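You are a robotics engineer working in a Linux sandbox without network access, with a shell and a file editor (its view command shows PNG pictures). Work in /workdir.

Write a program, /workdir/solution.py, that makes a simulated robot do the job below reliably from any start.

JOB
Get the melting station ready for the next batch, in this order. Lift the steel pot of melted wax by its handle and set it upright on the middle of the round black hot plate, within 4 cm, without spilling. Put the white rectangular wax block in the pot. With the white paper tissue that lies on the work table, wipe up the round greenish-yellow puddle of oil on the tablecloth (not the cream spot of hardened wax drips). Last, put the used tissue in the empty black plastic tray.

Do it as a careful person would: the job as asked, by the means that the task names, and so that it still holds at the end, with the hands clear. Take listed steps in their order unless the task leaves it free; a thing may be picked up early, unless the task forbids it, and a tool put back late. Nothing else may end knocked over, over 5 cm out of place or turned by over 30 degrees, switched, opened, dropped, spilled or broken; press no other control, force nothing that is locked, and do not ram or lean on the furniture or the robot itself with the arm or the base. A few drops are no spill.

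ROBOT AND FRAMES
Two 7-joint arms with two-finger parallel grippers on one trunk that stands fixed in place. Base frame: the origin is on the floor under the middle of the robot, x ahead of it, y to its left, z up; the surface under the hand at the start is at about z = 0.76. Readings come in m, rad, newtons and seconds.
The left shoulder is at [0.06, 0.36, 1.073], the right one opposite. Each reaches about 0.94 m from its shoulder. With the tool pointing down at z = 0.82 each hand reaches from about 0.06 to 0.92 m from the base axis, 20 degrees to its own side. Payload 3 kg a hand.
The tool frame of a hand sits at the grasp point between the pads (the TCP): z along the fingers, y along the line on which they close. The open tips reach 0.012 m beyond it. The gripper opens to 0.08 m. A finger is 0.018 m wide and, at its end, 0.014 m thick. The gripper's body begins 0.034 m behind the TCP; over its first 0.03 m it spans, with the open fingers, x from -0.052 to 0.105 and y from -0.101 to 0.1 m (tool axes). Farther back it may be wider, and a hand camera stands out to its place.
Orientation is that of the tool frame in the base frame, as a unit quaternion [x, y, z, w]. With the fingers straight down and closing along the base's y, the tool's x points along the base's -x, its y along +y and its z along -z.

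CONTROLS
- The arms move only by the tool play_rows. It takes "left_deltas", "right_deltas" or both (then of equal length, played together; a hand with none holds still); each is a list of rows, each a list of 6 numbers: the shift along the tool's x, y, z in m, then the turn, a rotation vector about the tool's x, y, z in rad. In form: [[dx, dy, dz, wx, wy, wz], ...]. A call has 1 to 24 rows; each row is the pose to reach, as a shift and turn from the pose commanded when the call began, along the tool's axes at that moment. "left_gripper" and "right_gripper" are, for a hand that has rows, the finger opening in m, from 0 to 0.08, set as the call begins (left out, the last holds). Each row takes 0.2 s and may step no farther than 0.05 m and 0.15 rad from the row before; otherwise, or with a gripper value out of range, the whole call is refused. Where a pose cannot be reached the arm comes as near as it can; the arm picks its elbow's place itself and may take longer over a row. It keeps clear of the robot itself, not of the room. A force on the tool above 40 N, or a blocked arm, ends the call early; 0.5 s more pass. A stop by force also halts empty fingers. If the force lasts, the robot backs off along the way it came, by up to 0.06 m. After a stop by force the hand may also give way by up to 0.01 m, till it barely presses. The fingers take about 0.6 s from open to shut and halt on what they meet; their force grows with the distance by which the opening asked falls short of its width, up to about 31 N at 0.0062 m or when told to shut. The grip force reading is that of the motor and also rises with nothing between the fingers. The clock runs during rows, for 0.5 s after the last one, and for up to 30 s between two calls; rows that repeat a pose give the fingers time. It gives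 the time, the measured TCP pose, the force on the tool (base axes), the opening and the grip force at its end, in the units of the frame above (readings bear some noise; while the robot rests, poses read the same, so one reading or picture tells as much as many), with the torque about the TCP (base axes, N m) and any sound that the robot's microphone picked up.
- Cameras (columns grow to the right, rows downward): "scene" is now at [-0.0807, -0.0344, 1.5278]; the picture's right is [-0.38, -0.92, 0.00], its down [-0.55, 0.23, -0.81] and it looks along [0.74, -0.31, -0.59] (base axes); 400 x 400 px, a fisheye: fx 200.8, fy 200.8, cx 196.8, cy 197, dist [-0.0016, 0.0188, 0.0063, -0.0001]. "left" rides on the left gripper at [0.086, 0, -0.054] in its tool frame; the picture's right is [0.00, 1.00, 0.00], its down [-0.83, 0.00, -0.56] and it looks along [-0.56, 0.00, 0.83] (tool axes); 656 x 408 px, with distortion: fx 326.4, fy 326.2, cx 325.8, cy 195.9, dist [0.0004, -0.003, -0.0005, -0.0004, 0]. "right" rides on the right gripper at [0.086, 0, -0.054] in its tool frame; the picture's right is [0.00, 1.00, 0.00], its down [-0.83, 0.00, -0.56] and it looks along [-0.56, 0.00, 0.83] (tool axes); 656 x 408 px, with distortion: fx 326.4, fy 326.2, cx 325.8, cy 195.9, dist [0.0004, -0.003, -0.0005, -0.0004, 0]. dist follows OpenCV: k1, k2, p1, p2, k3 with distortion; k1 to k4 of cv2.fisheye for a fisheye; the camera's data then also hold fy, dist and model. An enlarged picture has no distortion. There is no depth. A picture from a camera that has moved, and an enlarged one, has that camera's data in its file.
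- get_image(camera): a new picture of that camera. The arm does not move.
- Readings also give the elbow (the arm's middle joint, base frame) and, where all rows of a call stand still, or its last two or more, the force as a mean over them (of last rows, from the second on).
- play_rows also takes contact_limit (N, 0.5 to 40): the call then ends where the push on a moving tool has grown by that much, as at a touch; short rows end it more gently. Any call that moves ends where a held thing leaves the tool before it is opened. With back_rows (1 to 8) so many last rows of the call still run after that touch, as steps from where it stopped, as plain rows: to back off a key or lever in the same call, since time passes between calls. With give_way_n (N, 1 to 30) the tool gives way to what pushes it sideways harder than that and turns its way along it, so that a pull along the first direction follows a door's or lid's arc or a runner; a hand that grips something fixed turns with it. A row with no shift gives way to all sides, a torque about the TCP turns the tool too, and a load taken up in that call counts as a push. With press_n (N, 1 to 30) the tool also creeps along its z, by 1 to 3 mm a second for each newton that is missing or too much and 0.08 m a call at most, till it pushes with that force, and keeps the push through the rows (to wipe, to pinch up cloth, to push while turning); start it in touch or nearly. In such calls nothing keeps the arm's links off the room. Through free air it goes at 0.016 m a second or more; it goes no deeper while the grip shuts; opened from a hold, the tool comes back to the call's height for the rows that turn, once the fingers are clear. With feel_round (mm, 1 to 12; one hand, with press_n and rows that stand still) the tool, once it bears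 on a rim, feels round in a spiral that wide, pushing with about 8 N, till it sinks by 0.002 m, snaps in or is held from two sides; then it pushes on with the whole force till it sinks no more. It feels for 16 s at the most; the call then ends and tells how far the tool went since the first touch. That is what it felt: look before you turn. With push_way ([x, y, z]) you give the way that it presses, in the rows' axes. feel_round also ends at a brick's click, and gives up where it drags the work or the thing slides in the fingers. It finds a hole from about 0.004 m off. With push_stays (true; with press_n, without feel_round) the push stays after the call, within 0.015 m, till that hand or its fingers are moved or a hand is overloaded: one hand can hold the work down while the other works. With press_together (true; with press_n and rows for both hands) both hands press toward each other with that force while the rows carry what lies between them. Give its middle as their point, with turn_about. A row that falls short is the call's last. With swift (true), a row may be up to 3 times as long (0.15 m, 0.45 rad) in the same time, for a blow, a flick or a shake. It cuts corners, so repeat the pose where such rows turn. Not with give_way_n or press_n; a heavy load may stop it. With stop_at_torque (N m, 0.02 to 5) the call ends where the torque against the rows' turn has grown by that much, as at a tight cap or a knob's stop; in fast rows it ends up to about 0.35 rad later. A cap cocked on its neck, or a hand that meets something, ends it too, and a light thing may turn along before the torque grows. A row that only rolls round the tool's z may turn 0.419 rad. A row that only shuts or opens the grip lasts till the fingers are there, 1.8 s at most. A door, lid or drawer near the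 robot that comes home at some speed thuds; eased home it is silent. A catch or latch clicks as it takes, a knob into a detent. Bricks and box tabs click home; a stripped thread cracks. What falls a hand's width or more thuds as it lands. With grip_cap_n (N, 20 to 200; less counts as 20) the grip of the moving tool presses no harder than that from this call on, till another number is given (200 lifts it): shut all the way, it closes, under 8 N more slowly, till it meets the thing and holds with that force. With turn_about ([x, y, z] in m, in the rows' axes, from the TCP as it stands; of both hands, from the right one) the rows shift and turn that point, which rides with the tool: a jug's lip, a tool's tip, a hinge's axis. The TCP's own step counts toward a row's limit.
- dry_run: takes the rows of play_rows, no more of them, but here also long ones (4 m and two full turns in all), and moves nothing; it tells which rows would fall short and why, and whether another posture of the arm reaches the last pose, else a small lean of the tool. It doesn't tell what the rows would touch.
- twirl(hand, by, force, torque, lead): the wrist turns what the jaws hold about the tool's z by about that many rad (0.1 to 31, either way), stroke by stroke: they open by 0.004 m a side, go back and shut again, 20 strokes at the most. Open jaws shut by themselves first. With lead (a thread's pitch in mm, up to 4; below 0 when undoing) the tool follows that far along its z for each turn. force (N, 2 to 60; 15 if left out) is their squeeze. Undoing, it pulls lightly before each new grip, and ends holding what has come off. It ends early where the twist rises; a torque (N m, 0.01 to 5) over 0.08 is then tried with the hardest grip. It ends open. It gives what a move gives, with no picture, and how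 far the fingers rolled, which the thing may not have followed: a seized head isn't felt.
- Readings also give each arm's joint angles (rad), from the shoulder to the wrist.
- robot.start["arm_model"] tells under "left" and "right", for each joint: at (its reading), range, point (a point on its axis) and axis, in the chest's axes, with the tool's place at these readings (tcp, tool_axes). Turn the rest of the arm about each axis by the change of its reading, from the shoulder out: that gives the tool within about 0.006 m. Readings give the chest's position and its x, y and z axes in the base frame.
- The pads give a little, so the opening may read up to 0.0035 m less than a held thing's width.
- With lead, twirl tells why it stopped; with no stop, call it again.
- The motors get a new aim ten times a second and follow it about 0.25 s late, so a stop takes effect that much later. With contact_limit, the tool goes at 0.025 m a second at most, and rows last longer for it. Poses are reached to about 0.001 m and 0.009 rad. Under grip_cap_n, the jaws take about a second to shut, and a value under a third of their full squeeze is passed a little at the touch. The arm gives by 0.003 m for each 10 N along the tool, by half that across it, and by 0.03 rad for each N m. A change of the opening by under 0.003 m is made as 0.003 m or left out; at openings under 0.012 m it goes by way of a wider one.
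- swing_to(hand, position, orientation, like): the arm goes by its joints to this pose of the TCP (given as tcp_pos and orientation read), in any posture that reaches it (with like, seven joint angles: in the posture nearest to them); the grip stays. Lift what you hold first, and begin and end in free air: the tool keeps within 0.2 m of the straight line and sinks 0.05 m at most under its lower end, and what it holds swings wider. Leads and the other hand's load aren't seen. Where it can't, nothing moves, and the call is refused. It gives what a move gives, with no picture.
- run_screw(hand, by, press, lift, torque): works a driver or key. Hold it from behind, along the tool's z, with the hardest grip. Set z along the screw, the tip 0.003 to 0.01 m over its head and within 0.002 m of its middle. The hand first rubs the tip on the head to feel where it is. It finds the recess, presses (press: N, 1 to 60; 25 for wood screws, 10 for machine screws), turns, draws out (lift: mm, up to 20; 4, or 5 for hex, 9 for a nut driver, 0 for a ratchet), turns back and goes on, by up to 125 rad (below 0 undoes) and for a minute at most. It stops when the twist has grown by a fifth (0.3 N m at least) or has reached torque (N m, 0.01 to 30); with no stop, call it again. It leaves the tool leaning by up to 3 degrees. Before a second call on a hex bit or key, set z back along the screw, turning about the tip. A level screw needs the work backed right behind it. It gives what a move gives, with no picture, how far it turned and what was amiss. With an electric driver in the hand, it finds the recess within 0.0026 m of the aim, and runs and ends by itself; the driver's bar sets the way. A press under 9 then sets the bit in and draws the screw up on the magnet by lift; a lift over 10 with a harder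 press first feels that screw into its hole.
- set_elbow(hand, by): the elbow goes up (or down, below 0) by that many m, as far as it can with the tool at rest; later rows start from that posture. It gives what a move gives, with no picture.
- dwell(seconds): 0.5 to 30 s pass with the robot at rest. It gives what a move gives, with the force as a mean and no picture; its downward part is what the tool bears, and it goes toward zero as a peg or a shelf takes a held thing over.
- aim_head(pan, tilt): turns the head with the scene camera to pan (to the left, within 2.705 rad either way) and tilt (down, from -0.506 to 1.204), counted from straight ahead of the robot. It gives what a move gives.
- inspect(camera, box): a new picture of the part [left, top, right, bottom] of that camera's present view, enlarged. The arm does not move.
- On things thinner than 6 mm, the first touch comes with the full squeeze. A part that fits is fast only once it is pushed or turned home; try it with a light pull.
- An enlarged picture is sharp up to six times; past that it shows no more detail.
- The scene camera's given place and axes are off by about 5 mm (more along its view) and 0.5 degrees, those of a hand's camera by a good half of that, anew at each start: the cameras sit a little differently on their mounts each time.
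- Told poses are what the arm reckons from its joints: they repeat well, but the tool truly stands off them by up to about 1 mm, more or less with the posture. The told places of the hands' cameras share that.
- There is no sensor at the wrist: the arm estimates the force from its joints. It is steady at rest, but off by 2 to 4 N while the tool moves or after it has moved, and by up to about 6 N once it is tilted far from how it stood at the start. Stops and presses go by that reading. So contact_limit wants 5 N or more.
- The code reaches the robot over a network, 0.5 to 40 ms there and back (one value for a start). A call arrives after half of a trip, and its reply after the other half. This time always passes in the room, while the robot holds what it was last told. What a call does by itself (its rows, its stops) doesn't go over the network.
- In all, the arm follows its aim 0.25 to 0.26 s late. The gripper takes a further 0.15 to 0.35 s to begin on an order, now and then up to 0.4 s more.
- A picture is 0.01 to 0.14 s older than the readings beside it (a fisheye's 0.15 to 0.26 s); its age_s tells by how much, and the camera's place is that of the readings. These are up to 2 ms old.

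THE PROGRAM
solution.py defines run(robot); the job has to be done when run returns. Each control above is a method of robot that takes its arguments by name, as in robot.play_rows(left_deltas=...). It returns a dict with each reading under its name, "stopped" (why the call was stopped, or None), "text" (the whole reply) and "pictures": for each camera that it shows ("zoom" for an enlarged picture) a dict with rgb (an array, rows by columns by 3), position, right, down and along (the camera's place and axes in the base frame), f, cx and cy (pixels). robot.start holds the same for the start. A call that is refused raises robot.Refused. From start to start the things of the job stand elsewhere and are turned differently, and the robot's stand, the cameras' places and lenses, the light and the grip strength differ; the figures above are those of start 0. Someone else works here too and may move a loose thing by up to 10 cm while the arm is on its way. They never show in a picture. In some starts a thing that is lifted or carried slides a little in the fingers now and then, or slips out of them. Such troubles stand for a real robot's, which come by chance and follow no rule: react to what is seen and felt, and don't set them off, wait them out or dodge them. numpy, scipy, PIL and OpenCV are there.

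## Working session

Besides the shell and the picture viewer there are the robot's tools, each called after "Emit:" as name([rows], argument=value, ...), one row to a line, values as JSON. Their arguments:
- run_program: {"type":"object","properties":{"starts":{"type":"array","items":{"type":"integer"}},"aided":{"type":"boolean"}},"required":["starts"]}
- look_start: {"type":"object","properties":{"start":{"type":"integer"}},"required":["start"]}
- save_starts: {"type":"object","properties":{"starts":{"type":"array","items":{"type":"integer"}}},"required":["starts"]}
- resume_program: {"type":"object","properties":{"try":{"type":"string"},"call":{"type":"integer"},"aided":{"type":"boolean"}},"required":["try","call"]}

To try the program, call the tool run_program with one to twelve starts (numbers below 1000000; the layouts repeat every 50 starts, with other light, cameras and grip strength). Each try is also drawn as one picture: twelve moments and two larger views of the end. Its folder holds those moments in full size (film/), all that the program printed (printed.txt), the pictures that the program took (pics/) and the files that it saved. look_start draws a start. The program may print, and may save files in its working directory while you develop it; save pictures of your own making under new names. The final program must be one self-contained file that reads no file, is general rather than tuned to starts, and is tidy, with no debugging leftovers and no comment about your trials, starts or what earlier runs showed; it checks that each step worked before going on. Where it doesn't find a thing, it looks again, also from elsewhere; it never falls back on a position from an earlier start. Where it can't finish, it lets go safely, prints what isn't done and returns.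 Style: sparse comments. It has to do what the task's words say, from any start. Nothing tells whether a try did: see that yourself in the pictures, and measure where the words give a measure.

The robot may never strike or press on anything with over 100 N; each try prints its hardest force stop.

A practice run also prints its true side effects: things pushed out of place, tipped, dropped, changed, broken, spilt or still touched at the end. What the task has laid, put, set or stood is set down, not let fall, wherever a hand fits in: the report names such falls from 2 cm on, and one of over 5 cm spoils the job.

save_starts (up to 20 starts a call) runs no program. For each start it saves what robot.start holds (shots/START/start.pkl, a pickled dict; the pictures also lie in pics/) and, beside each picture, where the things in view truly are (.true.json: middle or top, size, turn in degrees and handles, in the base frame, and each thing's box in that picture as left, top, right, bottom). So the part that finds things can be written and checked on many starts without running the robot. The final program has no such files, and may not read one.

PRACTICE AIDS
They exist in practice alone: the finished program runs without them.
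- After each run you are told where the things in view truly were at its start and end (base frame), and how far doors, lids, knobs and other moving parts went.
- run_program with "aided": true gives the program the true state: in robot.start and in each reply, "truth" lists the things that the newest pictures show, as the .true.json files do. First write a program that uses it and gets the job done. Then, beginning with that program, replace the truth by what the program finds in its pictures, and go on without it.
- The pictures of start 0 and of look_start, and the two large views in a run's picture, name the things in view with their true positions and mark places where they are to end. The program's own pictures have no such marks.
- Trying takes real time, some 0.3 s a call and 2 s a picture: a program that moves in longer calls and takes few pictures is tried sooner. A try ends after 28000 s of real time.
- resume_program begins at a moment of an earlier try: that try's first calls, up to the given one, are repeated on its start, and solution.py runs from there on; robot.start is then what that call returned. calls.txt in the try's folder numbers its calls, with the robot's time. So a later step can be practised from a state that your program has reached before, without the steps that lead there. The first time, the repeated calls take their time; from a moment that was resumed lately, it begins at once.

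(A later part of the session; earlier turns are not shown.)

Emit:
look_start(start=2)

```text
time_s: 0.0
left_tcp_pos: [0.461, 0.2808, 1.1443]
left_orientation: [-0.001, 1.0, -0.001, 0.0]
left_contact_force: [0.0, 0.0, 0.0]
left_moment: [0.0, 0.0, 0.0]
left_width: 0.08
left_grasp_force: 0.1
left_joint angles: [0.075, -0.475, 0.103, 2.358, 0.051, 1.257, 0.152]
left_elbow: [-0.0119, 0.357, 1.392]
right_tcp_pos: [0.5195, -0.2413, 1.121]
right_orientation: [0.001, 1.0, 0.001, 0.0]
right_contact_force: [0.0, 0.0, 0.0]
right_moment: [0.0, 0.0, 0.0]
right_width: 0.08
right_grasp_force: 0.0
right_joint angles: [0.108, -0.257, 0.133, 2.22, 0.037, 1.176, 0.225]
right_elbow: [0.058, -0.349, 1.3989]
chest position: [0.0, 0.0001, 1.0731]
chest axes: [[1.0, -0.0002, 0.0], [0.0002, 1.0, 0.0], [0.0, 0.0, 1.0]]
head pan, tilt: [-0.195, 0.714]
pictures: runs/003_start2/pics/000_scene.png, runs/003_start2/pics/000_right.png, runs/003_start2/pics/000_left.png
```

```bash
cd /workdir; python3 - <<'E'
import json,glob
zs=set()
for f in glob.glob('shots/*/pics/*.true.json'):
    for t in json.load(open(f))['things']:
        if t['name'] in('wax block','melting pot','black plastic tray'): zs.add((t['name'],tuple(t['foot_top_z']),tuple(t['size'])))
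print(zs)
E
cat > dev/base.py <<'E'
import numpy as np
import cv2
from scipy.spatial.transform import Rotation as Rot

TABLE = 0.76
DOWN = np.diag([-1.0, 1.0, -1.0])

def attitude(yaw=0.0, pitch=0.0):
    return Rot.from_euler('ZY', [yaw, pitch]).as_matrix() @ DOWN

class Bot:
    def __init__(self, robot):
        self.robot = robot
        self.now = dict(robot.start)
        self.truth = {}
        self.note(robot.start)
    def note(self, r):
        self.now.update(r)
        for t in (r.get('truth') or {}).get('things', []) if isinstance(r.get('truth'), dict) else (r.get('truth') or []):
            self.truth[t['name'] + ('_top' if 'top' in t else '')] = t
        return r
    def pos(self, h): return np.array(self.now[h + '_tcp_pos'], float)
    def rot(self, h): return Rot.from_quat(self.now[h + '_orientation']).as_matrix()
    def force(self, h): return np.array(self.now[h + '_contact_force'], float)
    def width(self, h): return float(self.now[h + '_width'])
    def rows(self, h, poses):
        p0, r0 = self.pos(h), self.rot(h)
        return [[*map(float, r0.T @ (p - p0)), *map(float, Rot.from_matrix(r0.T @ r).as_rotvec())] for p, r in poses]
    def line(self, p0, r0, p1, r1, step, turn, ease=False):
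        w = Rot.from_matrix(r0.T @ r1).as_rotvec()
        n = max(np.linalg.norm(p1 - p0) / step, np.linalg.norm(w) / turn)
        n = max(1, int(np.ceil(n * (1.57 if ease else 1))))
        s = np.arange(1, n + 1) / n
        if ease: s = 0.5 - 0.5 * np.cos(np.pi * s)
        return [(p0 + (p1 - p0) * k, r0 @ Rot.from_rotvec(w * k).as_matrix()) for k in s]
    def play(self, h, poses, grip=None, **kw):
        for i in range(0, len(poses), 24):
            a = {h + '_deltas': self.rows(h, poses[i:i + 24])}
            if grip is not None: a[h + '_gripper'] = float(grip)
            r = self.note(self.robot.play_rows(**a, **kw))
            if r['stopped']: break
        return r
    def move(self, h, p, r=None, step=0.04, turn=0.12, ease=False, **kw):
        r = self.rot(h) if r is None else r
        return self.play(h, self.line(self.pos(h), self.rot(h), np.array(p, float), r, step, turn, ease), **kw)
    def grip(self, h, w, n=4, **kw):
        return self.play(h, [(self.pos(h), self.rot(h))] * n, grip=w, **kw)
    def image(self, c):
        return self.note(self.robot.get_image(camera=c))['pictures'][c]
    def zoom(self, c, box):
        return self.note(self.robot.inspect(camera=c, box=[int(b) for b in box]))['pictures']['zoom']
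    def aim(self, h, target, dist, yaw=0.0, pitch=0.0):
        r = attitude(yaw, pitch)
        along = r @ np.array([-0.56, 0, 0.828])
        cam = np.array(target, float) - along * dist
        return self.move(h, cam - r @ np.array([0.086, 0, -0.054]), r)
    def show(self, tag, h):
        n = self.now
        print(tag, 't', n['time_s'], n[h + '_tcp_pos'], 'F', n[h + '_contact_force'], 'M', n[h + '_moment'], 'w', n[h + '_width'], 'g', n[h + '_grasp_force'], 'stop', n['stopped'])
E
cat > dev/e1.py <<'E'
def run(robot):
    b = Bot(robot)
    print(type(robot.start.get('truth')), str(robot.start.get('truth'))[:300])
    T = b.truth
    pot = np.array(T['melting pot']['centre'])
    r = b.aim('left', pot, 0.3, 0, 0.55)
    print(r['text']); print(r.keys(), r['pictures'].keys())
    b.image('left')
    b.zoom('left', [228, 20, 428, 400])
    b.aim('left', pot, 0.28, -1.3, -0.3)
    b.image('left')
    z = b.zoom('left', [128, 60, 528, 300])
    print({k: (v.shape if k == 'rgb' else v) for k, v in z.items()})
    b.aim('left', T['hot plate_top']['top'], 0.25, 0, 0)
    b.image('left')
    b.move('left', [0.5, 0.35, 1.1], attitude())
    tis = np.array(T['paper tissue']['centre'])
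    b.aim('right', tis, 0.22, 0, 0)
    b.image('right')
    b.zoom('right', [228, 130, 428, 260])
    b.aim('right', tis, 0.22, 1.2, -0.3)
    b.image('right')
    b.zoom('right', [228, 130, 428, 260])
    b.aim('right', tis, 0.22, -1.0, -0.3)
    b.image('right')
    b.zoom('right', [228, 130, 428, 260])
    print(b.now['text'])
E
cat dev/base.py dev/e1.py > solution.py
```

```text
{('wax block', (0.76, 0.778), (0.05, 0.036, 0.018)), ('melting pot', (0.76, 0.825), (0.124, 0.289, 0.065)), ('black plastic tray', (0.76, 0.784), (0.2, 0.085, 0.024))}
```

Emit:
run_program(starts=[0], aided=true)

```text
start 0: the program ran to its end; ended at 21 s after 18 calls; force stops 0; side effects: none; picture: runs/004_start0/film.png
truly, at the start (base frame, m): melting pot middle [0.53, 0.09, 0.792], turned -90.0 degrees; hot plate top [0.83, 0.21, 0.832], turned -90.0 degrees; wax block middle [0.399, -0.159, 0.769], turned -121.0 degrees; paper tissue middle [0.681, -0.114, 0.767], its own corners [[0.685, -0.064, 0.766], [0.681, -0.064, 0.766], [0.681, -0.064, 0.767], [0.685, -0.065, 0.767]], 29% lying open; black plastic tray middle [0.458, -0.322, 0.772], turned -11.0 degrees; power strip switch middle [0.619, 0.362, 0.79], turned to 12.0 degrees (shut -12.0, open 12.0); plastic beaker middle [0.768, 0.045, 0.816], turned -132.0 degrees; hot plate plug middle [0.7, 0.363, 0.79], turned -90.0 degrees; empty tealight tin middle [0.775, 0.406, 0.868], turned -93.0 degrees; empty tealight tin middle [0.801, 0.395, 0.872], turned -80.0 degrees; empty tealight tin middle [0.763, 0.402, 0.847], turned -74.0 degrees; heat dial middle [0.786, 0.149, 0.782], turned to 0.0 degrees (shut 0.0, open 180.0); hot plate cord middle [0.638, 0.307, 0.749]; power strip middle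 [0.663, 0.363, 0.774], turned -90.0 degrees; hot plate middle [0.83, 0.21, 0.796], turned -90.0 degrees; empty tealight tin middle [0.753, 0.422, 0.84], turned -91.0 degrees
truly, at the end (base frame, m): melting pot middle [0.53, 0.09, 0.792], turned -90.0 degrees; hot plate top [0.83, 0.21, 0.832], turned -90.0 degrees; wax block middle [0.399, -0.159, 0.769], turned -121.0 degrees; paper tissue middle [0.681, -0.114, 0.767], its own corners [[0.685, -0.064, 0.766], [0.681, -0.064, 0.766], [0.681, -0.064, 0.767], [0.685, -0.065, 0.767]], 29% lying open; black plastic tray middle [0.458, -0.322, 0.772], turned -11.0 degrees; plastic beaker middle [0.768, 0.045, 0.816], turned -132.0 degrees; wicked tealight tin middle [0.775, -0.068, 0.77], turned 126.0 degrees; wood slice coaster middle [0.764, 0.049, 0.765], turned -50.0 degrees; wicked tealight tin middle [0.794, -0.103, 0.77], turned -57.0 degrees; wicked tealight tin middle [0.814, -0.068, 0.77], turned 172.0 degrees; wicked tealight tin middle [0.767, -0.181, 0.77], turned 4.0 degrees; wicked tealight tin middle [0.798, -0.143, 0.771], turned -157.0 degrees; wicked tealight tin middle [0.845, -0.092, 0.77], turned -22.0 degrees; wicked tealight tin middle [0.835, -0.13, 0.771], turned -70.0 degrees; wicked tealight tin middle [0.806, -0.181, 0.77], turned 17.0 degrees; clear tealight cup middle [0.857, 0.002, 0.771], turned 156.0 degrees
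truly, parts that move: power strip switch turns from -12 (shut) to 12 (open) degrees: 12 at the start, 12 to 12 on the way, 12 at the end; heat dial turns from 0 (shut) to 180 (open) degrees: 0 at the start, 0 to 0 on the way, 0 at the end
<class 'list'> [{'name': 'melting pot', 'centre': [0.53, 0.09, 0.792], 'size': [0.124, 0.289, 0.065], 'yaw': -90.0, 'tilt': 0, 'foot_top_z': [0.76, 0.825], 'handles': [[0.445, 0.09, 0.819]]}, {'name': 'hot plate', 'top': [0.83, 0.21, 0.832], 'size': [0.08, 0.08], 'yaw': -90.0}, {'name': 'wax block', 'centre': [0.3
time_s: 1.6
left_tcp_pos: [0.5614, 0.0898, 1.0021]
left_orientation: [0.001, 0.963, 0.0, -0.27]
left_contact_force: [-1.0, 0.7, 1.7]
left_moment: [-0.15, -0.13, 0.09]
left_width: 0.08
left_grasp_force: 0.0
left_joint angles: [0.279, 0.449, 0.164, 1.602, 0.155, 1.595, 0.41]
left_elbow: [0.259, 0.289, 1.322]
right_tcp_pos: [0.458, -0.2309, 1.0711]
right_orientation: [0.0, 1.0, -0.001, 0.0]
right_contact_force: [0.0, 0.0, -0.9]
right_moment: [-0.06, 0.19, -0.09]
right_width: 0.08
right_grasp_force: 0.1
right_joint angles: [0.185, -0.391, 0.12, 2.478, 0.052, 1.054, 0.272]
right_elbow: [0.014, -0.3591, 1.396]
left joints allow a turn about the tool's z of: [4.887, -1.745]
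chest position: [-0.0005, -0.0001, 1.0731]
chest axes: [[1.0, -0.0001, 0.0004], [0.0001, 1.0, 0.0], [-0.0004, 0.0, 1.0]]
head pan, tilt: [-0.393, 0.634]
dict_keys(['stopped', 'text', 'time_s', 'left_tcp_pos', 'left_orientation', 'left_contact_force', 'left_moment', 'left_width', 'left_grasp_force', 'left_joint angles', 'left_elbow', 'right_tcp_pos', 'right_orientation', 'right_contact_force', 'right_moment', 'right_width', 'right_grasp_force', 'right_joint angles', 'right_elbow', "left joints allow a turn about the tool's z of", 'chest position', 'chest axes', 'head pan, tilt', 'truth', 'pictures']) dict_keys([])
{'position': array([0.4711, 0.2998, 0.9665]), 'right': array([9.628e-01, 2.705e-01, 6.000e-04]), 'down': array([ 0.169 , -0.6034,  0.7793]), 'along': array([ 0.2112, -0.7503, -0.6266]), 'f': 534.9, 'cx': 324.0, 'cy': 231.7, 'age_s': 0.044, 'rgb': (412, 656, 3)}
3.16 times; it has an f, cx and cy of its own
```

```bash
cd /workdir; ls runs/004_start0 runs/004_start0/pics; cat runs/004_start0/calls.txt; cat > dev/tile.py <<'E'
import sys,cv2,numpy as np
out=sys.argv[1]; cols=int(sys.argv[2]); fs=sys.argv[3:]
ims=[]
for f in fs:
    im=cv2.imread(f)
    if 'scene' not in f and 'film' not in f and '_nr' not in f: im=im[::-1,::-1]
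    s=min(656/im.shape[1],412/im.shape[0]); im=cv2.resize(im,None,fx=s,fy=s,interpolation=cv2.INTER_AREA)
    c=np.zeros((412,656,3),np.uint8); c[:im.shape[0],:im.shape[1]]=im[:412,:656]
    cv2.putText(c,'/'.join(f.split('/')[-3::2]),(4,14),0,0.5,(0,0,255),1)
    ims.append(c)
while len(ims)%cols: ims.append(ims[0]*0)
cv2.imwrite(out,np.vstack([np.hstack(ims[i:i+cols]) for i in range(0,len(ims),cols)]))
E
P=runs/004_start0/pics; python3 dev/tile.py dev/t.png 3 $(ls $P/*.png | grep -v 000_)
```

```text
runs/004_start0:
calls.txt
film
film.png
pics
printed.txt
solution.py

runs/004_start0/pics:
000_left.json
000_left.png
000_right.json
000_right.png
000_scene.json
000_scene.png
002_left.json
002_left.png
003_zoom.json
003_zoom.png
005_left.json
005_left.png
006_zoom.json
006_zoom.png
009_left.json
009_left.png
013_right.json
013_right.png
014_zoom.json
014_zoom.png
016_right.json
016_right.png
017_zoom.json
017_zoom.png
020_right.json
020_right.png
021_zoom.json
021_zoom.png
1 1.6 s play_rows
2 1.6 s get_image
3 1.7 s inspect
4 4.9 s play_rows
5 4.9 s get_image
6 5.0 s inspect
7 8.2 s play_rows
8 8.2 s get_image
9 11.3 s play_rows
10 13.4 s play_rows
11 13.5 s get_image
12 13.5 s inspect
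13 16.3 s play_rows
14 16.3 s get_image
15 16.4 s inspect
16 20.7 s play_rows
17 20.8 s get_image
18 20.8 s inspect
```

View /workdir/dev/t.png

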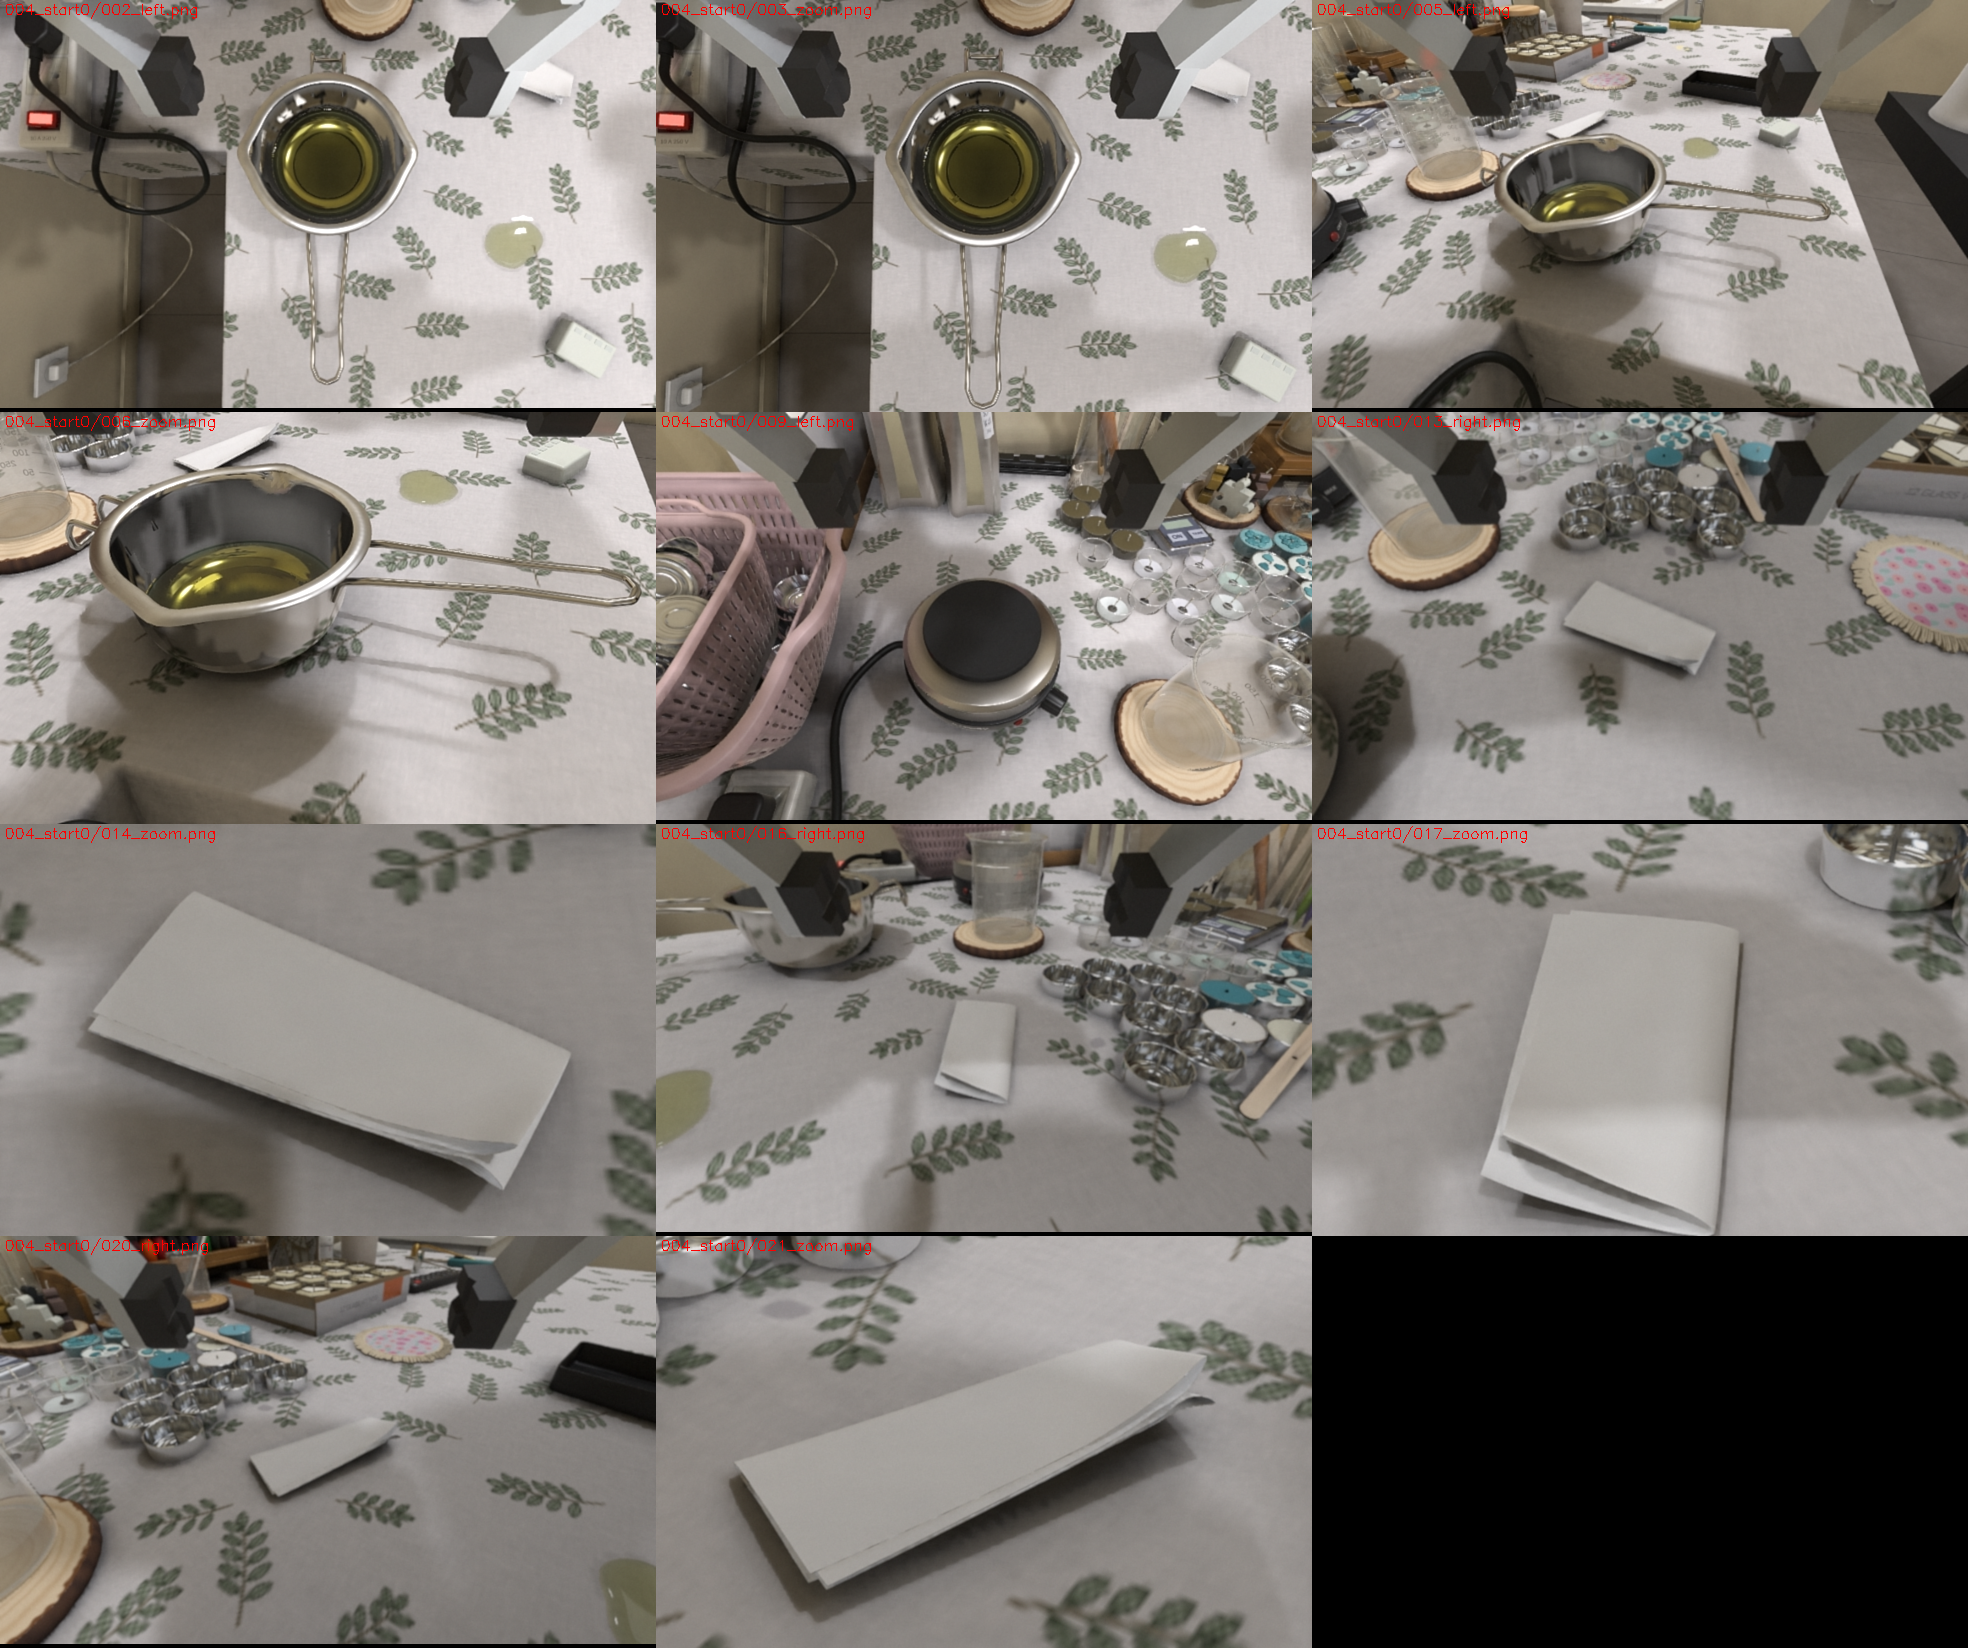

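```bash
cd /workdir; cat > dev/util.py <<'E'
import json,cv2,numpy as np
def load(f):
    j=json.load(open(f[:-4]+'.json')); p={k:(np.array(v) if isinstance(v,list) else v) for k,v in j.items()}
    p['rgb']=np.ascontiguousarray(cv2.imread(f)[:,:,::-1]); return p
def proj(p,P):
    d=np.asarray(P,float)-p['position']; x=d@p['right']; y=d@p['down']; z=d@p['along']
    if p.get('model')=='fisheye':
        r=np.hypot(x,y); th=np.arctan2(r,z); k=p['dist']; td=th*(1+k[0]*th**2+k[1]*th**4+k[2]*th**6+k[3]*th**8); s=td/np.maximum(r,1e-9)
        return np.stack([p['cx']+p['f']*x*s,p['cy']+p.get('fy',p['f'])*y*s],-1)
    z=np.where(z>1e-3,z,1e-3); a=x/z;b=y/z
    if 'dist' in p:
        k1,k2,p1,p2,k3=p['dist']; r2=np.minimum(a*a+b*b,3); g=1+k1*r2+k2*r2*r2+k3*r2**3
        a,b=a*g+2*p1*a*b+p2*(r2+2*a*a),b*g+p1*(r2+2*b*b)+2*p2*a*b
    return np.stack([p['cx']+p['f']*a,p['cy']+p.get('fy',p['f'])*b],-1)
def ortho(p,c,half,z,res):
    xs=c[0]+np.arange(half[0],-half[0],-res); ys=c[1]+np.arange(half[1],-half[1],-res)
    X,Y=np.meshgrid(xs,ys,indexing='ij'); uv=proj(p,np.stack([X,Y,X*0+z],-1)).astype(np.float32)
    return cv2.remap(p['rgb'],uv[...,0],uv[...,1],cv2.INTER_LINEAR)
def grid(im,c,half,res,step=0.02):
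    im=im.copy()
    for k in np.arange(-20,21)*step:
        r=int(round((half[0]-k)/res)); q=int(round((half[1]-k)/res))
        if 0<=r<im.shape[0]: im[r,::4]=(255,0,0) if k else (0,0,255)
        if 0<=q<im.shape[1]: im[::4,q]=(255,0,0) if k else (0,0,255)
    return im
def save(f,im): cv2.imwrite(f,np.ascontiguousarray(im[:,:,::-1]))
E
python3 - <<'E'
import sys; sys.path.insert(0,'dev')
from util import *
P='runs/004_start0/pics/'
o=[]
for f,z in [('003_zoom',0.825),('003_zoom',0.819),('006_zoom',0.819)]:
    c=(0.53,0.09);h=(0.16,0.08)
    o.append(grid(ortho(load(P+f+'.png'),c,h,z,0.0004),c,h,0.0004,0.01))
save('dev/t.png',np.hstack(o))
E
```

```text
(no output)
```

View /workdir/dev/t.png

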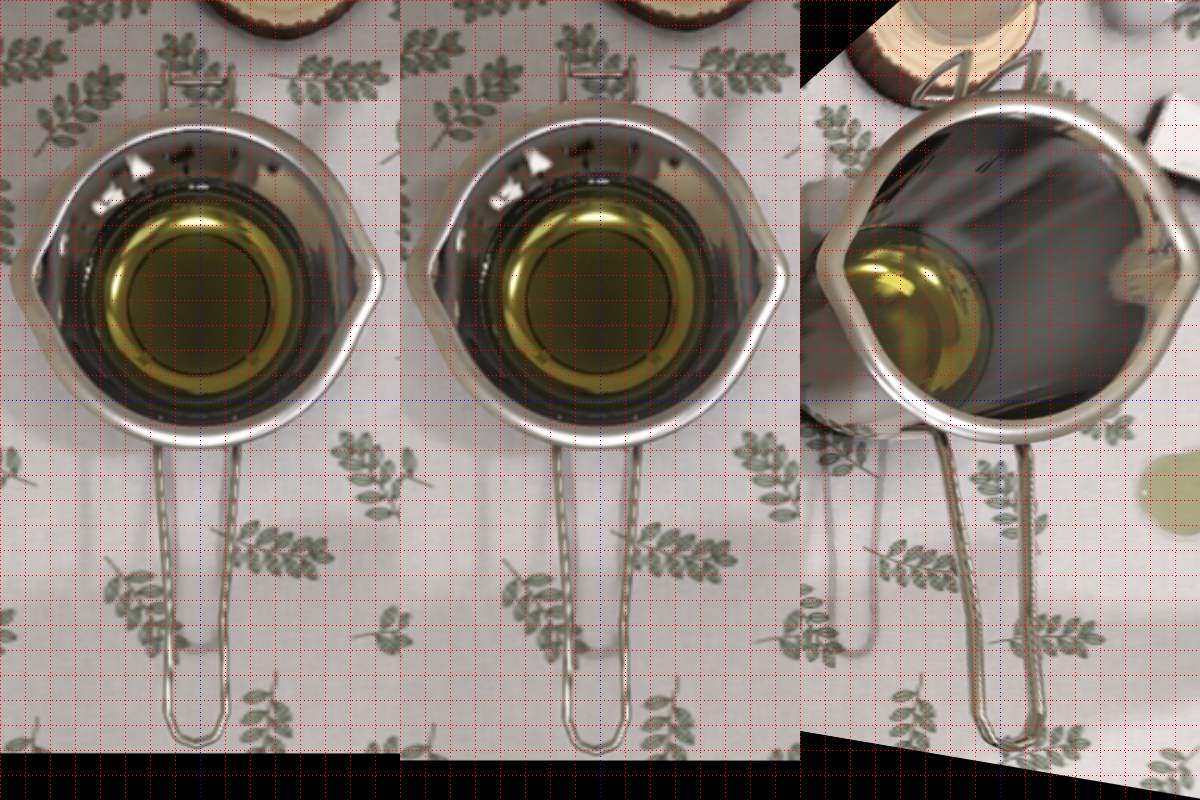

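```bash
cd /workdir; cat > dev/e2.py <<'E'
def tr(b, n, cam='scene'):
    b.image(cam)
    t = b.truth.get(n)
    print('   ', n, {k: v for k, v in t.items() if k not in ('name', 'box', 'size')})

def run(robot):
    b = Bot(robot)
    T = b.truth
    b.note(robot.aim_head(pan=0.15, tilt=0.75))
    t = T['melting pot']; yaw = np.radians(t['yaw'] + 90); u = np.array([np.cos(yaw), np.sin(yaw), 0])
    bowl = np.array(t['centre']) + 0.05 * u
    D = 0.10
    g = bowl - D * u; g[2] = 0.817
    R = attitude(yaw)
    b.aim('right', [0.68, 0.14, 0.87], 0.45, 1.0, -0.55)
    b.move('left', g + [0, 0, 0.08], R, grip=0.06)
    b.image('left')
    b.move('left', g, R, step=0.02); b.show('down', 'left')
    b.grip('left', 0.0); b.show('grip', 'left')
    b.image('left')
    b.note(robot.dwell(seconds=0.5)); b.show('dwell', 'left')
    b.move('left', g + [0, 0, 0.02], R, step=0.005); b.show('lift1', 'left'); tr(b, 'melting pot', 'right')
    b.move('left', g + [0, 0, 0.13], R, step=0.015, ease=True); b.show('lift2', 'left'); tr(b, 'melting pot', 'right')
    b.note(robot.dwell(seconds=2)); b.show('dwell', 'left'); tr(b, 'melting pot', 'left')
    hp = np.array(T['hot plate_top']['top'])
    q = hp - [D, 0, 0]; q[2] = 0.817 + 0.13
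    b.move('left', q, attitude(), step=0.02, ease=True); b.show('over', 'left'); tr(b, 'melting pot', 'right')
    b.image('left')
    q[2] = 0.817 + 0.072 + 0.015
    b.move('left', q, attitude(), step=0.01, ease=True); b.show('low', 'left')
    for k in range(6):
        q[2] -= 0.003
        b.move('left', q, attitude()); b.show('low', 'left')
    tr(b, 'melting pot', 'right')
    b.grip('left', 0.05); b.show('open', 'left')
    b.move('left', q + [0, 0, 0.1], attitude(), step=0.02); b.show('up', 'left')
    tr(b, 'melting pot', 'right'); b.image('left')
E
cat dev/base.py dev/e2.py > solution.py
```

```text
(no output)
```

Emit:
run_program(starts=[0], aided=true)

```text
start 0: the program ran to its end; ended at 32 s after 29 calls; force stops 0; side effects: spilled 81 ml or g; melting pot was dropped, not set down; something was spilt; picture: runs/005_start0/film.png
truly, at the start (base frame, m): melting pot middle [0.53, 0.09, 0.792], turned -90.0 degrees; hot plate top [0.83, 0.21, 0.832], turned -90.0 degrees; wax block middle [0.399, -0.159, 0.769], turned -121.0 degrees; paper tissue middle [0.681, -0.114, 0.767], its own corners [[0.685, -0.064, 0.766], [0.681, -0.064, 0.766], [0.681, -0.064, 0.767], [0.685, -0.065, 0.767]], 29% lying open; black plastic tray middle [0.458, -0.322, 0.772], turned -11.0 degrees; power strip switch middle [0.619, 0.362, 0.79], turned to 12.0 degrees (shut -12.0, open 12.0); plastic beaker middle [0.768, 0.045, 0.816], turned -132.0 degrees; hot plate plug middle [0.7, 0.363, 0.79], turned -90.0 degrees; empty tealight tin middle [0.775, 0.406, 0.868], turned -93.0 degrees; empty tealight tin middle [0.801, 0.395, 0.872], turned -80.0 degrees; empty tealight tin middle [0.763, 0.402, 0.847], turned -74.0 degrees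; heat dial middle [0.786, 0.149, 0.782], turned to 0.0 degrees (shut 0.0, open 180.0); hot plate cord middle [0.638, 0.307, 0.749]; power strip middle [0.663, 0.363, 0.774], turned -90.0 degrees; hot plate middle [0.83, 0.21, 0.796], turned -90.0 degrees; empty tealight tin middle [0.753, 0.422, 0.84], turned -91.0 degrees
truly, at the end (base frame, m): melting pot middle [0.701, 0.312, 0.792], turned -150.0 degrees; hot plate top [0.852, 0.22, 0.832], turned -81.0 degrees; wax block middle [0.399, -0.159, 0.769], turned -121.0 degrees; paper tissue middle [0.681, -0.114, 0.767], its own corners [[0.685, -0.064, 0.766], [0.681, -0.064, 0.766], [0.681, -0.064, 0.767], [0.685, -0.065, 0.767]], 29% lying open; black plastic tray middle [0.458, -0.322, 0.772], turned -11.0 degrees; hot plate middle [0.852, 0.22, 0.796], turned -81.0 degrees; empty tealight tin middle [0.801, 0.396, 0.872], turned -81.0 degrees; heat dial middle [0.818, 0.153, 0.782], turned to 0.0 degrees (shut 0.0, open 180.0); empty tealight tin middle [0.776, 0.407, 0.868], turned -93.0 degrees; empty tealight tin middle [0.763, 0.402, 0.847], turned -74.0 degrees; hot plate plug middle [0.699, 0.363, 0.79], turned -90.0 degrees; plastic beaker middle [0.768, 0.045, 0.816], turned -132.0 degrees; empty tealight tin middle [0.829, 0.416, 0.878], turned -76.0 degrees; empty tealight tin middle [0.754, 0.423, 0.84], turned -91.0 degrees; empty tealight tin middle [0.809, 0.421, 0.858], turned -88.0 degrees; empty tealight tin middle [0.762, 0.418, 0.828], turned -92.0 degrees
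truly, parts that move: power strip switch turns from -12 (shut) to 12 (open) degrees: 12 at the start, 12 to 12 on the way, 12 at the end; heat dial turns from 0 (shut) to 180 (open) degrees: 0 at the start, 0 to 0 on the way, 0 at the end
 0.06 g 0.0 stop None
grip t 9.2 [0.4794, 0.09, 0.8171] F [0.2, 0.8, 1.9] M [-0.02, -0.12, -0.09] w 0.0328 g 31.5 stop None
dwell t 10.3 [0.4794, 0.09, 0.8171] F [-0.1, 0.8, 2.4] M [-0.08, -0.13, -0.06] w 0.0328 g 30.5 stop None
lift1 t 11.6 [0.4805, 0.0903, 0.8375] F [-0.3, 0.3, -2.0] M [-0.1, -0.17, -0.17] w 0.0328 g 30.6 stop None
    melting pot {'centre': [0.526, 0.09, 0.806], 'yaw': -90.0, 'tilt': 10, 'foot_top_z': [0.75, 0.862], 'handles': [[0.447, 0.09, 0.846]]}
lift2 t 14.6 [0.4797, 0.0901, 0.9468] F [0.7, 1.3, -4.5] M [-0.11, 0.06, -0.14] w 0.0328 g 31.0 stop None
    melting pot {'centre': [0.499, 0.09, 0.897], 'yaw': -90.0, 'tilt': 49, 'foot_top_z': [0.766, 1.028], 'handles': [[0.464, 0.09, 0.979]]}
dwell t 17.2 [0.4797, 0.0901, 0.9467] F [0.8, 1.2, -4.5] M [-0.11, 0.06, -0.12] w 0.0328 g 30.8 stop None
    melting pot {'centre': [0.499, 0.09, 0.897], 'yaw': -90.0, 'tilt': 49, 'foot_top_z': [0.766, 1.028], 'handles': [[0.464, 0.09, 0.979]]}
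over t 21.6 [0.7218, 0.2067, 0.9476] F [-3.4, -1.2, -0.1] M [0.05, -0.41, -0.04] w 0.0 g 17.8 stop stopped in row 20 (left hand): the held thing left the tool; the commanded pose is now the measured one
    melting pot {'centre': [0.698, 0.314, 0.795], 'yaw': -151.0, 'tilt': 3, 'foot_top_z': [0.758, 0.832], 'handles': [[0.655, 0.387, 0.823]]}
low t 23.6 [0.7304, 0.2101, 0.9044] F [-0.4, 1.6, 1.7] M [-0.12, -0.21, -0.08] w 0.0 g 18.0 stop None
low t 24.4 [0.73, 0.21, 0.9004] F [0.6, 0.9, 1.1] M [-0.19, -0.02, -0.07] w 0.0 g 17.4 stop None
low t 25.1 [0.7303, 0.2102, 0.8986] F [0.6, 1.4, 2.3] M [-0.17, 0.01, 0.01] w 0.0 g 17.6 stop None
low t 25.8 [0.7296, 0.2098, 0.8952] F [-0.7, 2.3, 2.9] M [-0.21, -0.13, 0.02] w 0.0 g 17.8 stop None
low t 26.6 [0.7292, 0.2096, 0.8917] F [-0.3, 2.4, 1.6] M [-0.28, -0.12, -0.03] w 0.0 g 18.0 stop None
low t 27.3 [0.7311, 0.2107, 0.8883] F [-1.0, 1.9, 2.3] M [-0.25, -0.19, -0.06] w 0.0 g 17.6 stop None
low t 28.0 [0.7295, 0.2094, 0.8862] F [0.3, 0.9, 1.6] M [-0.12, 0.04, 0.01] w 0.0 g 18.0 stop None
    melting pot {'centre': [0.701, 0.312, 0.792], 'yaw': -150.0, 'tilt': 0, 'foot_top_z': [0.76, 0.825], 'handles': [[0.659, 0.385, 0.819]]}
open t 30.0 [0.7296, 0.2095, 0.8864] F [0.3, 1.0, 1.6] M [-0.13, 0.04, 0.03] w 0.0505 g 0.1 stop None
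up t 31.6 [0.7293, 0.2101, 0.9865] F [0.0, 1.6, 0.0] M [-0.15, -0.05, -0.04] w 0.0505 g 0.1 stop None
    melting pot {'centre': [0.701, 0.312, 0.792], 'yaw': -150.0, 'tilt': 0, 'foot_top_z': [0.76, 0.825], 'handles': [[0.659, 0.385, 0.819]]}
```

```bash
cd /workdir; P=runs/005_start0/pics; head -3 runs/005_start0/printed.txt; ls $P/*.png | tr '\n' ' '; python3 dev/tile.py dev/t.png 2 $(ls $P/*.png | grep -v 000_ | grep -v scene| head -4)
```

```text
down t 7.3 [0.4791, 0.0899, 0.817] F [0.1, -0.1, 1.8] M [0.03, -0.1, -0.01] w 0.06 g 0.0 stop None
grip t 9.2 [0.4794, 0.09, 0.8171] F [0.2, 0.8, 1.9] M [-0.02, -0.12, -0.09] w 0.0328 g 31.5 stop None
dwell t 10.3 [0.4794, 0.09, 0.8171] F [-0.1, 0.8, 2.4] M [-0.08, -0.13, -0.06] w 0.0328 g 30.5 stop None
runs/005_start0/pics/000_left.png runs/005_start0/pics/000_right.png runs/005_start0/pics/000_scene.png runs/005_start0/pics/005_left.png runs/005_start0/pics/008_left.png runs/005_start0/pics/012_right.png runs/005_start0/pics/014_right.png runs/005_start0/pics/017_left.png runs/005_start0/pics/019_right.png runs/005_start0/pics/020_left.png runs/005_start0/pics/029_right.png runs/005_start0/pics/033_right.png runs/005_start0/pics/034_left.png 
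```

View /workdir/dev/t.png

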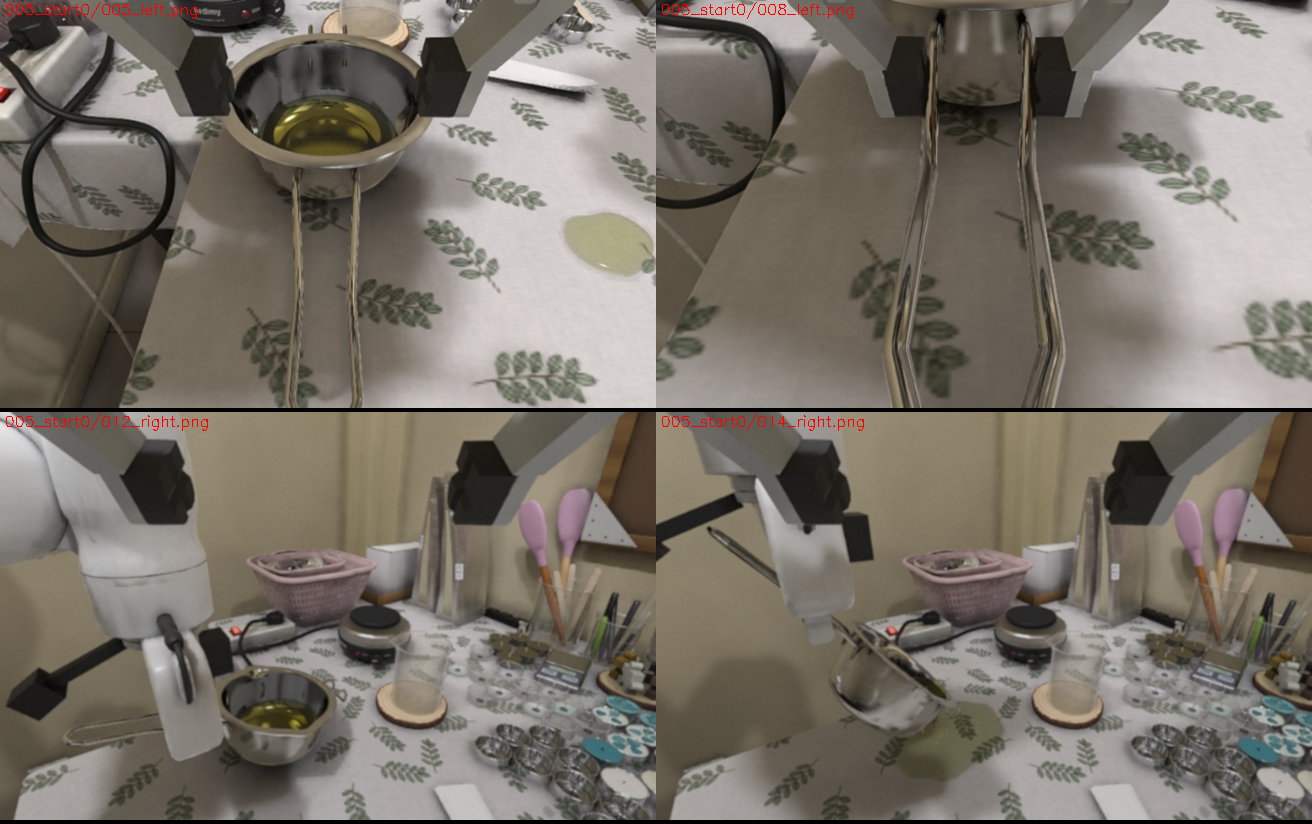

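```bash
cd /workdir; cat > dev/e2.py <<'E'
def tr(b, n, cam='scene'):
    b.image(cam)
    t = b.truth.get(n)
    print('   ', n, {k: v for k, v in t.items() if k not in ('name', 'box', 'size')})
    return t
FLIP = np.diag([-1.0, -1.0, 1.0])
def run(robot):
    b = Bot(robot)
    T = b.truth
    b.aim('right', [0.50, 0.09, 0.83], 0.30, 1.57, -0.75)
    for D, pitch, flip in [(0.148, 0, 0), (0.088, 0, 0), (0.115, -0.6, 1), (0.115, -0.8, 1)]:
        t = T['melting pot']; yaw = np.radians(t['yaw'] + 90); u = np.array([np.cos(yaw), np.sin(yaw), 0])
        bowl = np.array(t['centre']) + 0.05 * u
        g = bowl - D * u; g[2] = 0.817 + (D - 0.1) * 0.06
        R = attitude(yaw, pitch) @ (FLIP if flip else np.eye(3))
        print('=====', D, pitch, flip)
        if flip and b.rot('left')[0, 0] < 0:
            b.move('left', g + [0, 0, 0.2], attitude(yaw))
            print(b.now["left joints allow a turn about the tool's z of"] if "left joints allow a turn about the tool's z of" in b.now else None)
            b.move('left', g + [0, 0, 0.2], attitude(yaw - 1.57))
            b.move('left', g + [0, 0, 0.2], attitude(yaw - 3.1))
            print(b.now['left_joint angles'])
        b.move('left', g + [0, 0, 0.08], R, grip=0.06)
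        b.move('left', g, R, step=0.02); b.show('down', 'left'); print(b.now['left_joint angles'])
        b.grip('left', 0.0); b.show('grip', 'left')
        tr(b, 'melting pot', 'right')
        b.move('left', g + [0, 0, 0.035], R, step=0.005); b.show('lift1', 'left'); tr(b, 'melting pot', 'right')
        b.note(robot.dwell(seconds=3)); b.show('dwell', 'left'); tr(b, 'melting pot', 'left')
        b.move('left', g, R, step=0.005)
        b.grip('left', 0.06)
        b.move('left', g + [0, 0, 0.08], R); tr(b, 'melting pot', 'left')
E
cat dev/base.py dev/e2.py > solution.py
```

```text
(no output)
```

Emit:
run_program(starts=[0], aided=true)

```text
start 0: the program ran to its end; ended at 74 s after 52 calls; force stops 0; side effects: none; picture: runs/006_start0/film.png
truly, at the start (base frame, m): melting pot middle [0.53, 0.09, 0.792], turned -90.0 degrees; hot plate top [0.83, 0.21, 0.832], turned -90.0 degrees; wax block middle [0.399, -0.159, 0.769], turned -121.0 degrees; paper tissue middle [0.681, -0.114, 0.767], its own corners [[0.685, -0.064, 0.766], [0.681, -0.064, 0.766], [0.681, -0.064, 0.767], [0.685, -0.065, 0.767]], 29% lying open; black plastic tray middle [0.458, -0.322, 0.772], turned -11.0 degrees; power strip switch middle [0.619, 0.362, 0.79], turned to 12.0 degrees (shut -12.0, open 12.0); plastic beaker middle [0.768, 0.045, 0.816], turned -132.0 degrees; hot plate plug middle [0.7, 0.363, 0.79], turned -90.0 degrees; empty tealight tin middle [0.775, 0.406, 0.868], turned -93.0 degrees; empty tealight tin middle [0.801, 0.395, 0.872], turned -80.0 degrees; empty tealight tin middle [0.763, 0.402, 0.847], turned -74.0 degrees; heat dial middle [0.786, 0.149, 0.782], turned to 0.0 degrees (shut 0.0, open 180.0); hot plate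 cord middle [0.638, 0.307, 0.749]; power strip middle [0.663, 0.363, 0.774], turned -90.0 degrees; hot plate middle [0.83, 0.21, 0.796], turned -90.0 degrees; empty tealight tin middle [0.753, 0.422, 0.84], turned -91.0 degrees
truly, at the end (base frame, m): melting pot middle [0.53, 0.089, 0.792], turned -90.0 degrees; hot plate top [0.83, 0.21, 0.832], turned -90.0 degrees; wax block middle [0.399, -0.159, 0.769], turned -121.0 degrees; paper tissue middle [0.681, -0.114, 0.767], its own corners [[0.685, -0.064, 0.766], [0.681, -0.064, 0.766], [0.681, -0.064, 0.767], [0.685, -0.065, 0.767]], 29% lying open; black plastic tray middle [0.458, -0.322, 0.772], turned -11.0 degrees; hot plate cord middle [0.638, 0.307, 0.749]; plastic beaker middle [0.768, 0.045, 0.816], turned -132.0 degrees; wood slice coaster middle [0.764, 0.049, 0.765], turned -50.0 degrees; power strip switch middle [0.619, 0.362, 0.79], turned to 12.0 degrees (shut -12.0, open 12.0); heat dial middle [0.786, 0.149, 0.782], turned to 0.0 degrees (shut 0.0, open 180.0); fringed coaster middle [0.718, -0.334, 0.762], turned -90.0 degrees; power strip middle [0.663, 0.363, 0.774], turned -90.0 degrees; hot plate plug middle [0.7, 0.363, 0.79], turned -90.0 degrees; hot plate middle [0.83, 0.21, 0.796], turned -90.0 degrees
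truly, parts that move: power strip switch turns from -12 (shut) to 12 (open) degrees: 12 at the start, 12 to 12 on the way, 12 at the end; heat dial turns from 0 (shut) to 180 (open) degrees: 0 at the start, 0 to 0 on the way, 0 at the end
4, -2.5] M [-0.12, -0.13, 0.04] w 0.0345 g 30.5 stop None
    melting pot {'centre': [0.521, 0.09, 0.819], 'yaw': -90.0, 'tilt': 20, 'foot_top_z': [0.739, 0.899], 'handles': [[0.451, 0.09, 0.873]]}
    melting pot {'centre': [0.53, 0.09, 0.792], 'yaw': -90.0, 'tilt': 0, 'foot_top_z': [0.76, 0.825], 'handles': [[0.446, 0.09, 0.819]]}
===== 0.115 -0.6 1
[4.189, -1.571]
[0.503, -0.115, 0.086, 2.349, 0.01, 0.911, -2.527]
down t 46.7 [0.4657, 0.0901, 0.8186] F [-0.1, 1.8, 1.8] M [-0.19, -0.13, 0.07] w 0.0595 g 0.1 stop None
[0.38, 0.321, 0.173, 2.424, -1.953, 0.365, -0.735]
grip t 48.4 [0.4654, 0.0904, 0.8181] F [-1.7, 2.7, 0.4] M [-0.24, -0.29, 0.0] w 0.0312 g 31.3 stop None
    melting pot {'centre': [0.53, 0.09, 0.792], 'yaw': -90.0, 'tilt': 0, 'foot_top_z': [0.76, 0.825], 'handles': [[0.445, 0.09, 0.819]]}
lift1 t 50.4 [0.464, 0.0898, 0.8529] F [-0.9, 2.0, -2.4] M [-0.12, 0.0, -0.24] w 0.0312 g 30.7 stop None
    melting pot {'centre': [0.528, 0.09, 0.826], 'yaw': -90.0, 'tilt': 2, 'foot_top_z': [0.788, 0.863], 'handles': [[0.444, 0.09, 0.855]]}
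dwell t 54.0 [0.4642, 0.0899, 0.8528] F [-1.0, 2.0, -2.5] M [-0.11, -0.01, -0.24] w 0.0312 g 30.6 stop None
    melting pot {'centre': [0.528, 0.09, 0.826], 'yaw': -90.0, 'tilt': 2, 'foot_top_z': [0.788, 0.863], 'handles': [[0.445, 0.09, 0.855]]}
    melting pot {'centre': [0.531, 0.089, 0.792], 'yaw': -90.0, 'tilt': 0, 'foot_top_z': [0.76, 0.825], 'handles': [[0.446, 0.09, 0.819]]}
===== 0.115 -0.8 1
down t 61.2 [0.4665, 0.0887, 0.8177] F [-1.4, 1.7, 2.7] M [-0.25, -0.12, -0.06] w 0.0602 g 0.1 stop None
[0.426, 0.321, 0.213, 2.468, -2.149, 0.595, -0.482]
grip t 63.1 [0.4662, 0.0887, 0.8177] F [-1.9, 1.4, 1.8] M [-0.2, -0.09, -0.05] w 0.0312 g 31.2 stop None
    melting pot {'centre': [0.528, 0.089, 0.791], 'yaw': -90.0, 'tilt': 4, 'foot_top_z': [0.748, 0.834], 'handles': [[0.442, 0.088, 0.812]]}
lift1 t 65.3 [0.466, 0.0889, 0.8528] F [-0.4, 3.2, -3.9] M [-0.27, -0.12, -0.2] w 0.0312 g 31.0 stop None
    melting pot {'centre': [0.528, 0.089, 0.827], 'yaw': -90.0, 'tilt': 4, 'foot_top_z': [0.783, 0.87], 'handles': [[0.442, 0.089, 0.847]]}
dwell t 68.9 [0.466, 0.0889, 0.8526] F [-0.5, 3.2, -3.9] M [-0.27, -0.14, -0.21] w 0.0312 g 31.2 stop None
    melting pot {'centre': [0.528, 0.089, 0.827], 'yaw': -90.0, 'tilt': 4, 'foot_top_z': [0.783, 0.87], 'handles': [[0.441, 0.089, 0.847]]}
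    melting pot {'centre': [0.53, 0.089, 0.792], 'yaw': -90.0, 'tilt': 0, 'foot_top_z': [0.76, 0.825], 'handles': [[0.446, 0.09, 0.819]]}
```

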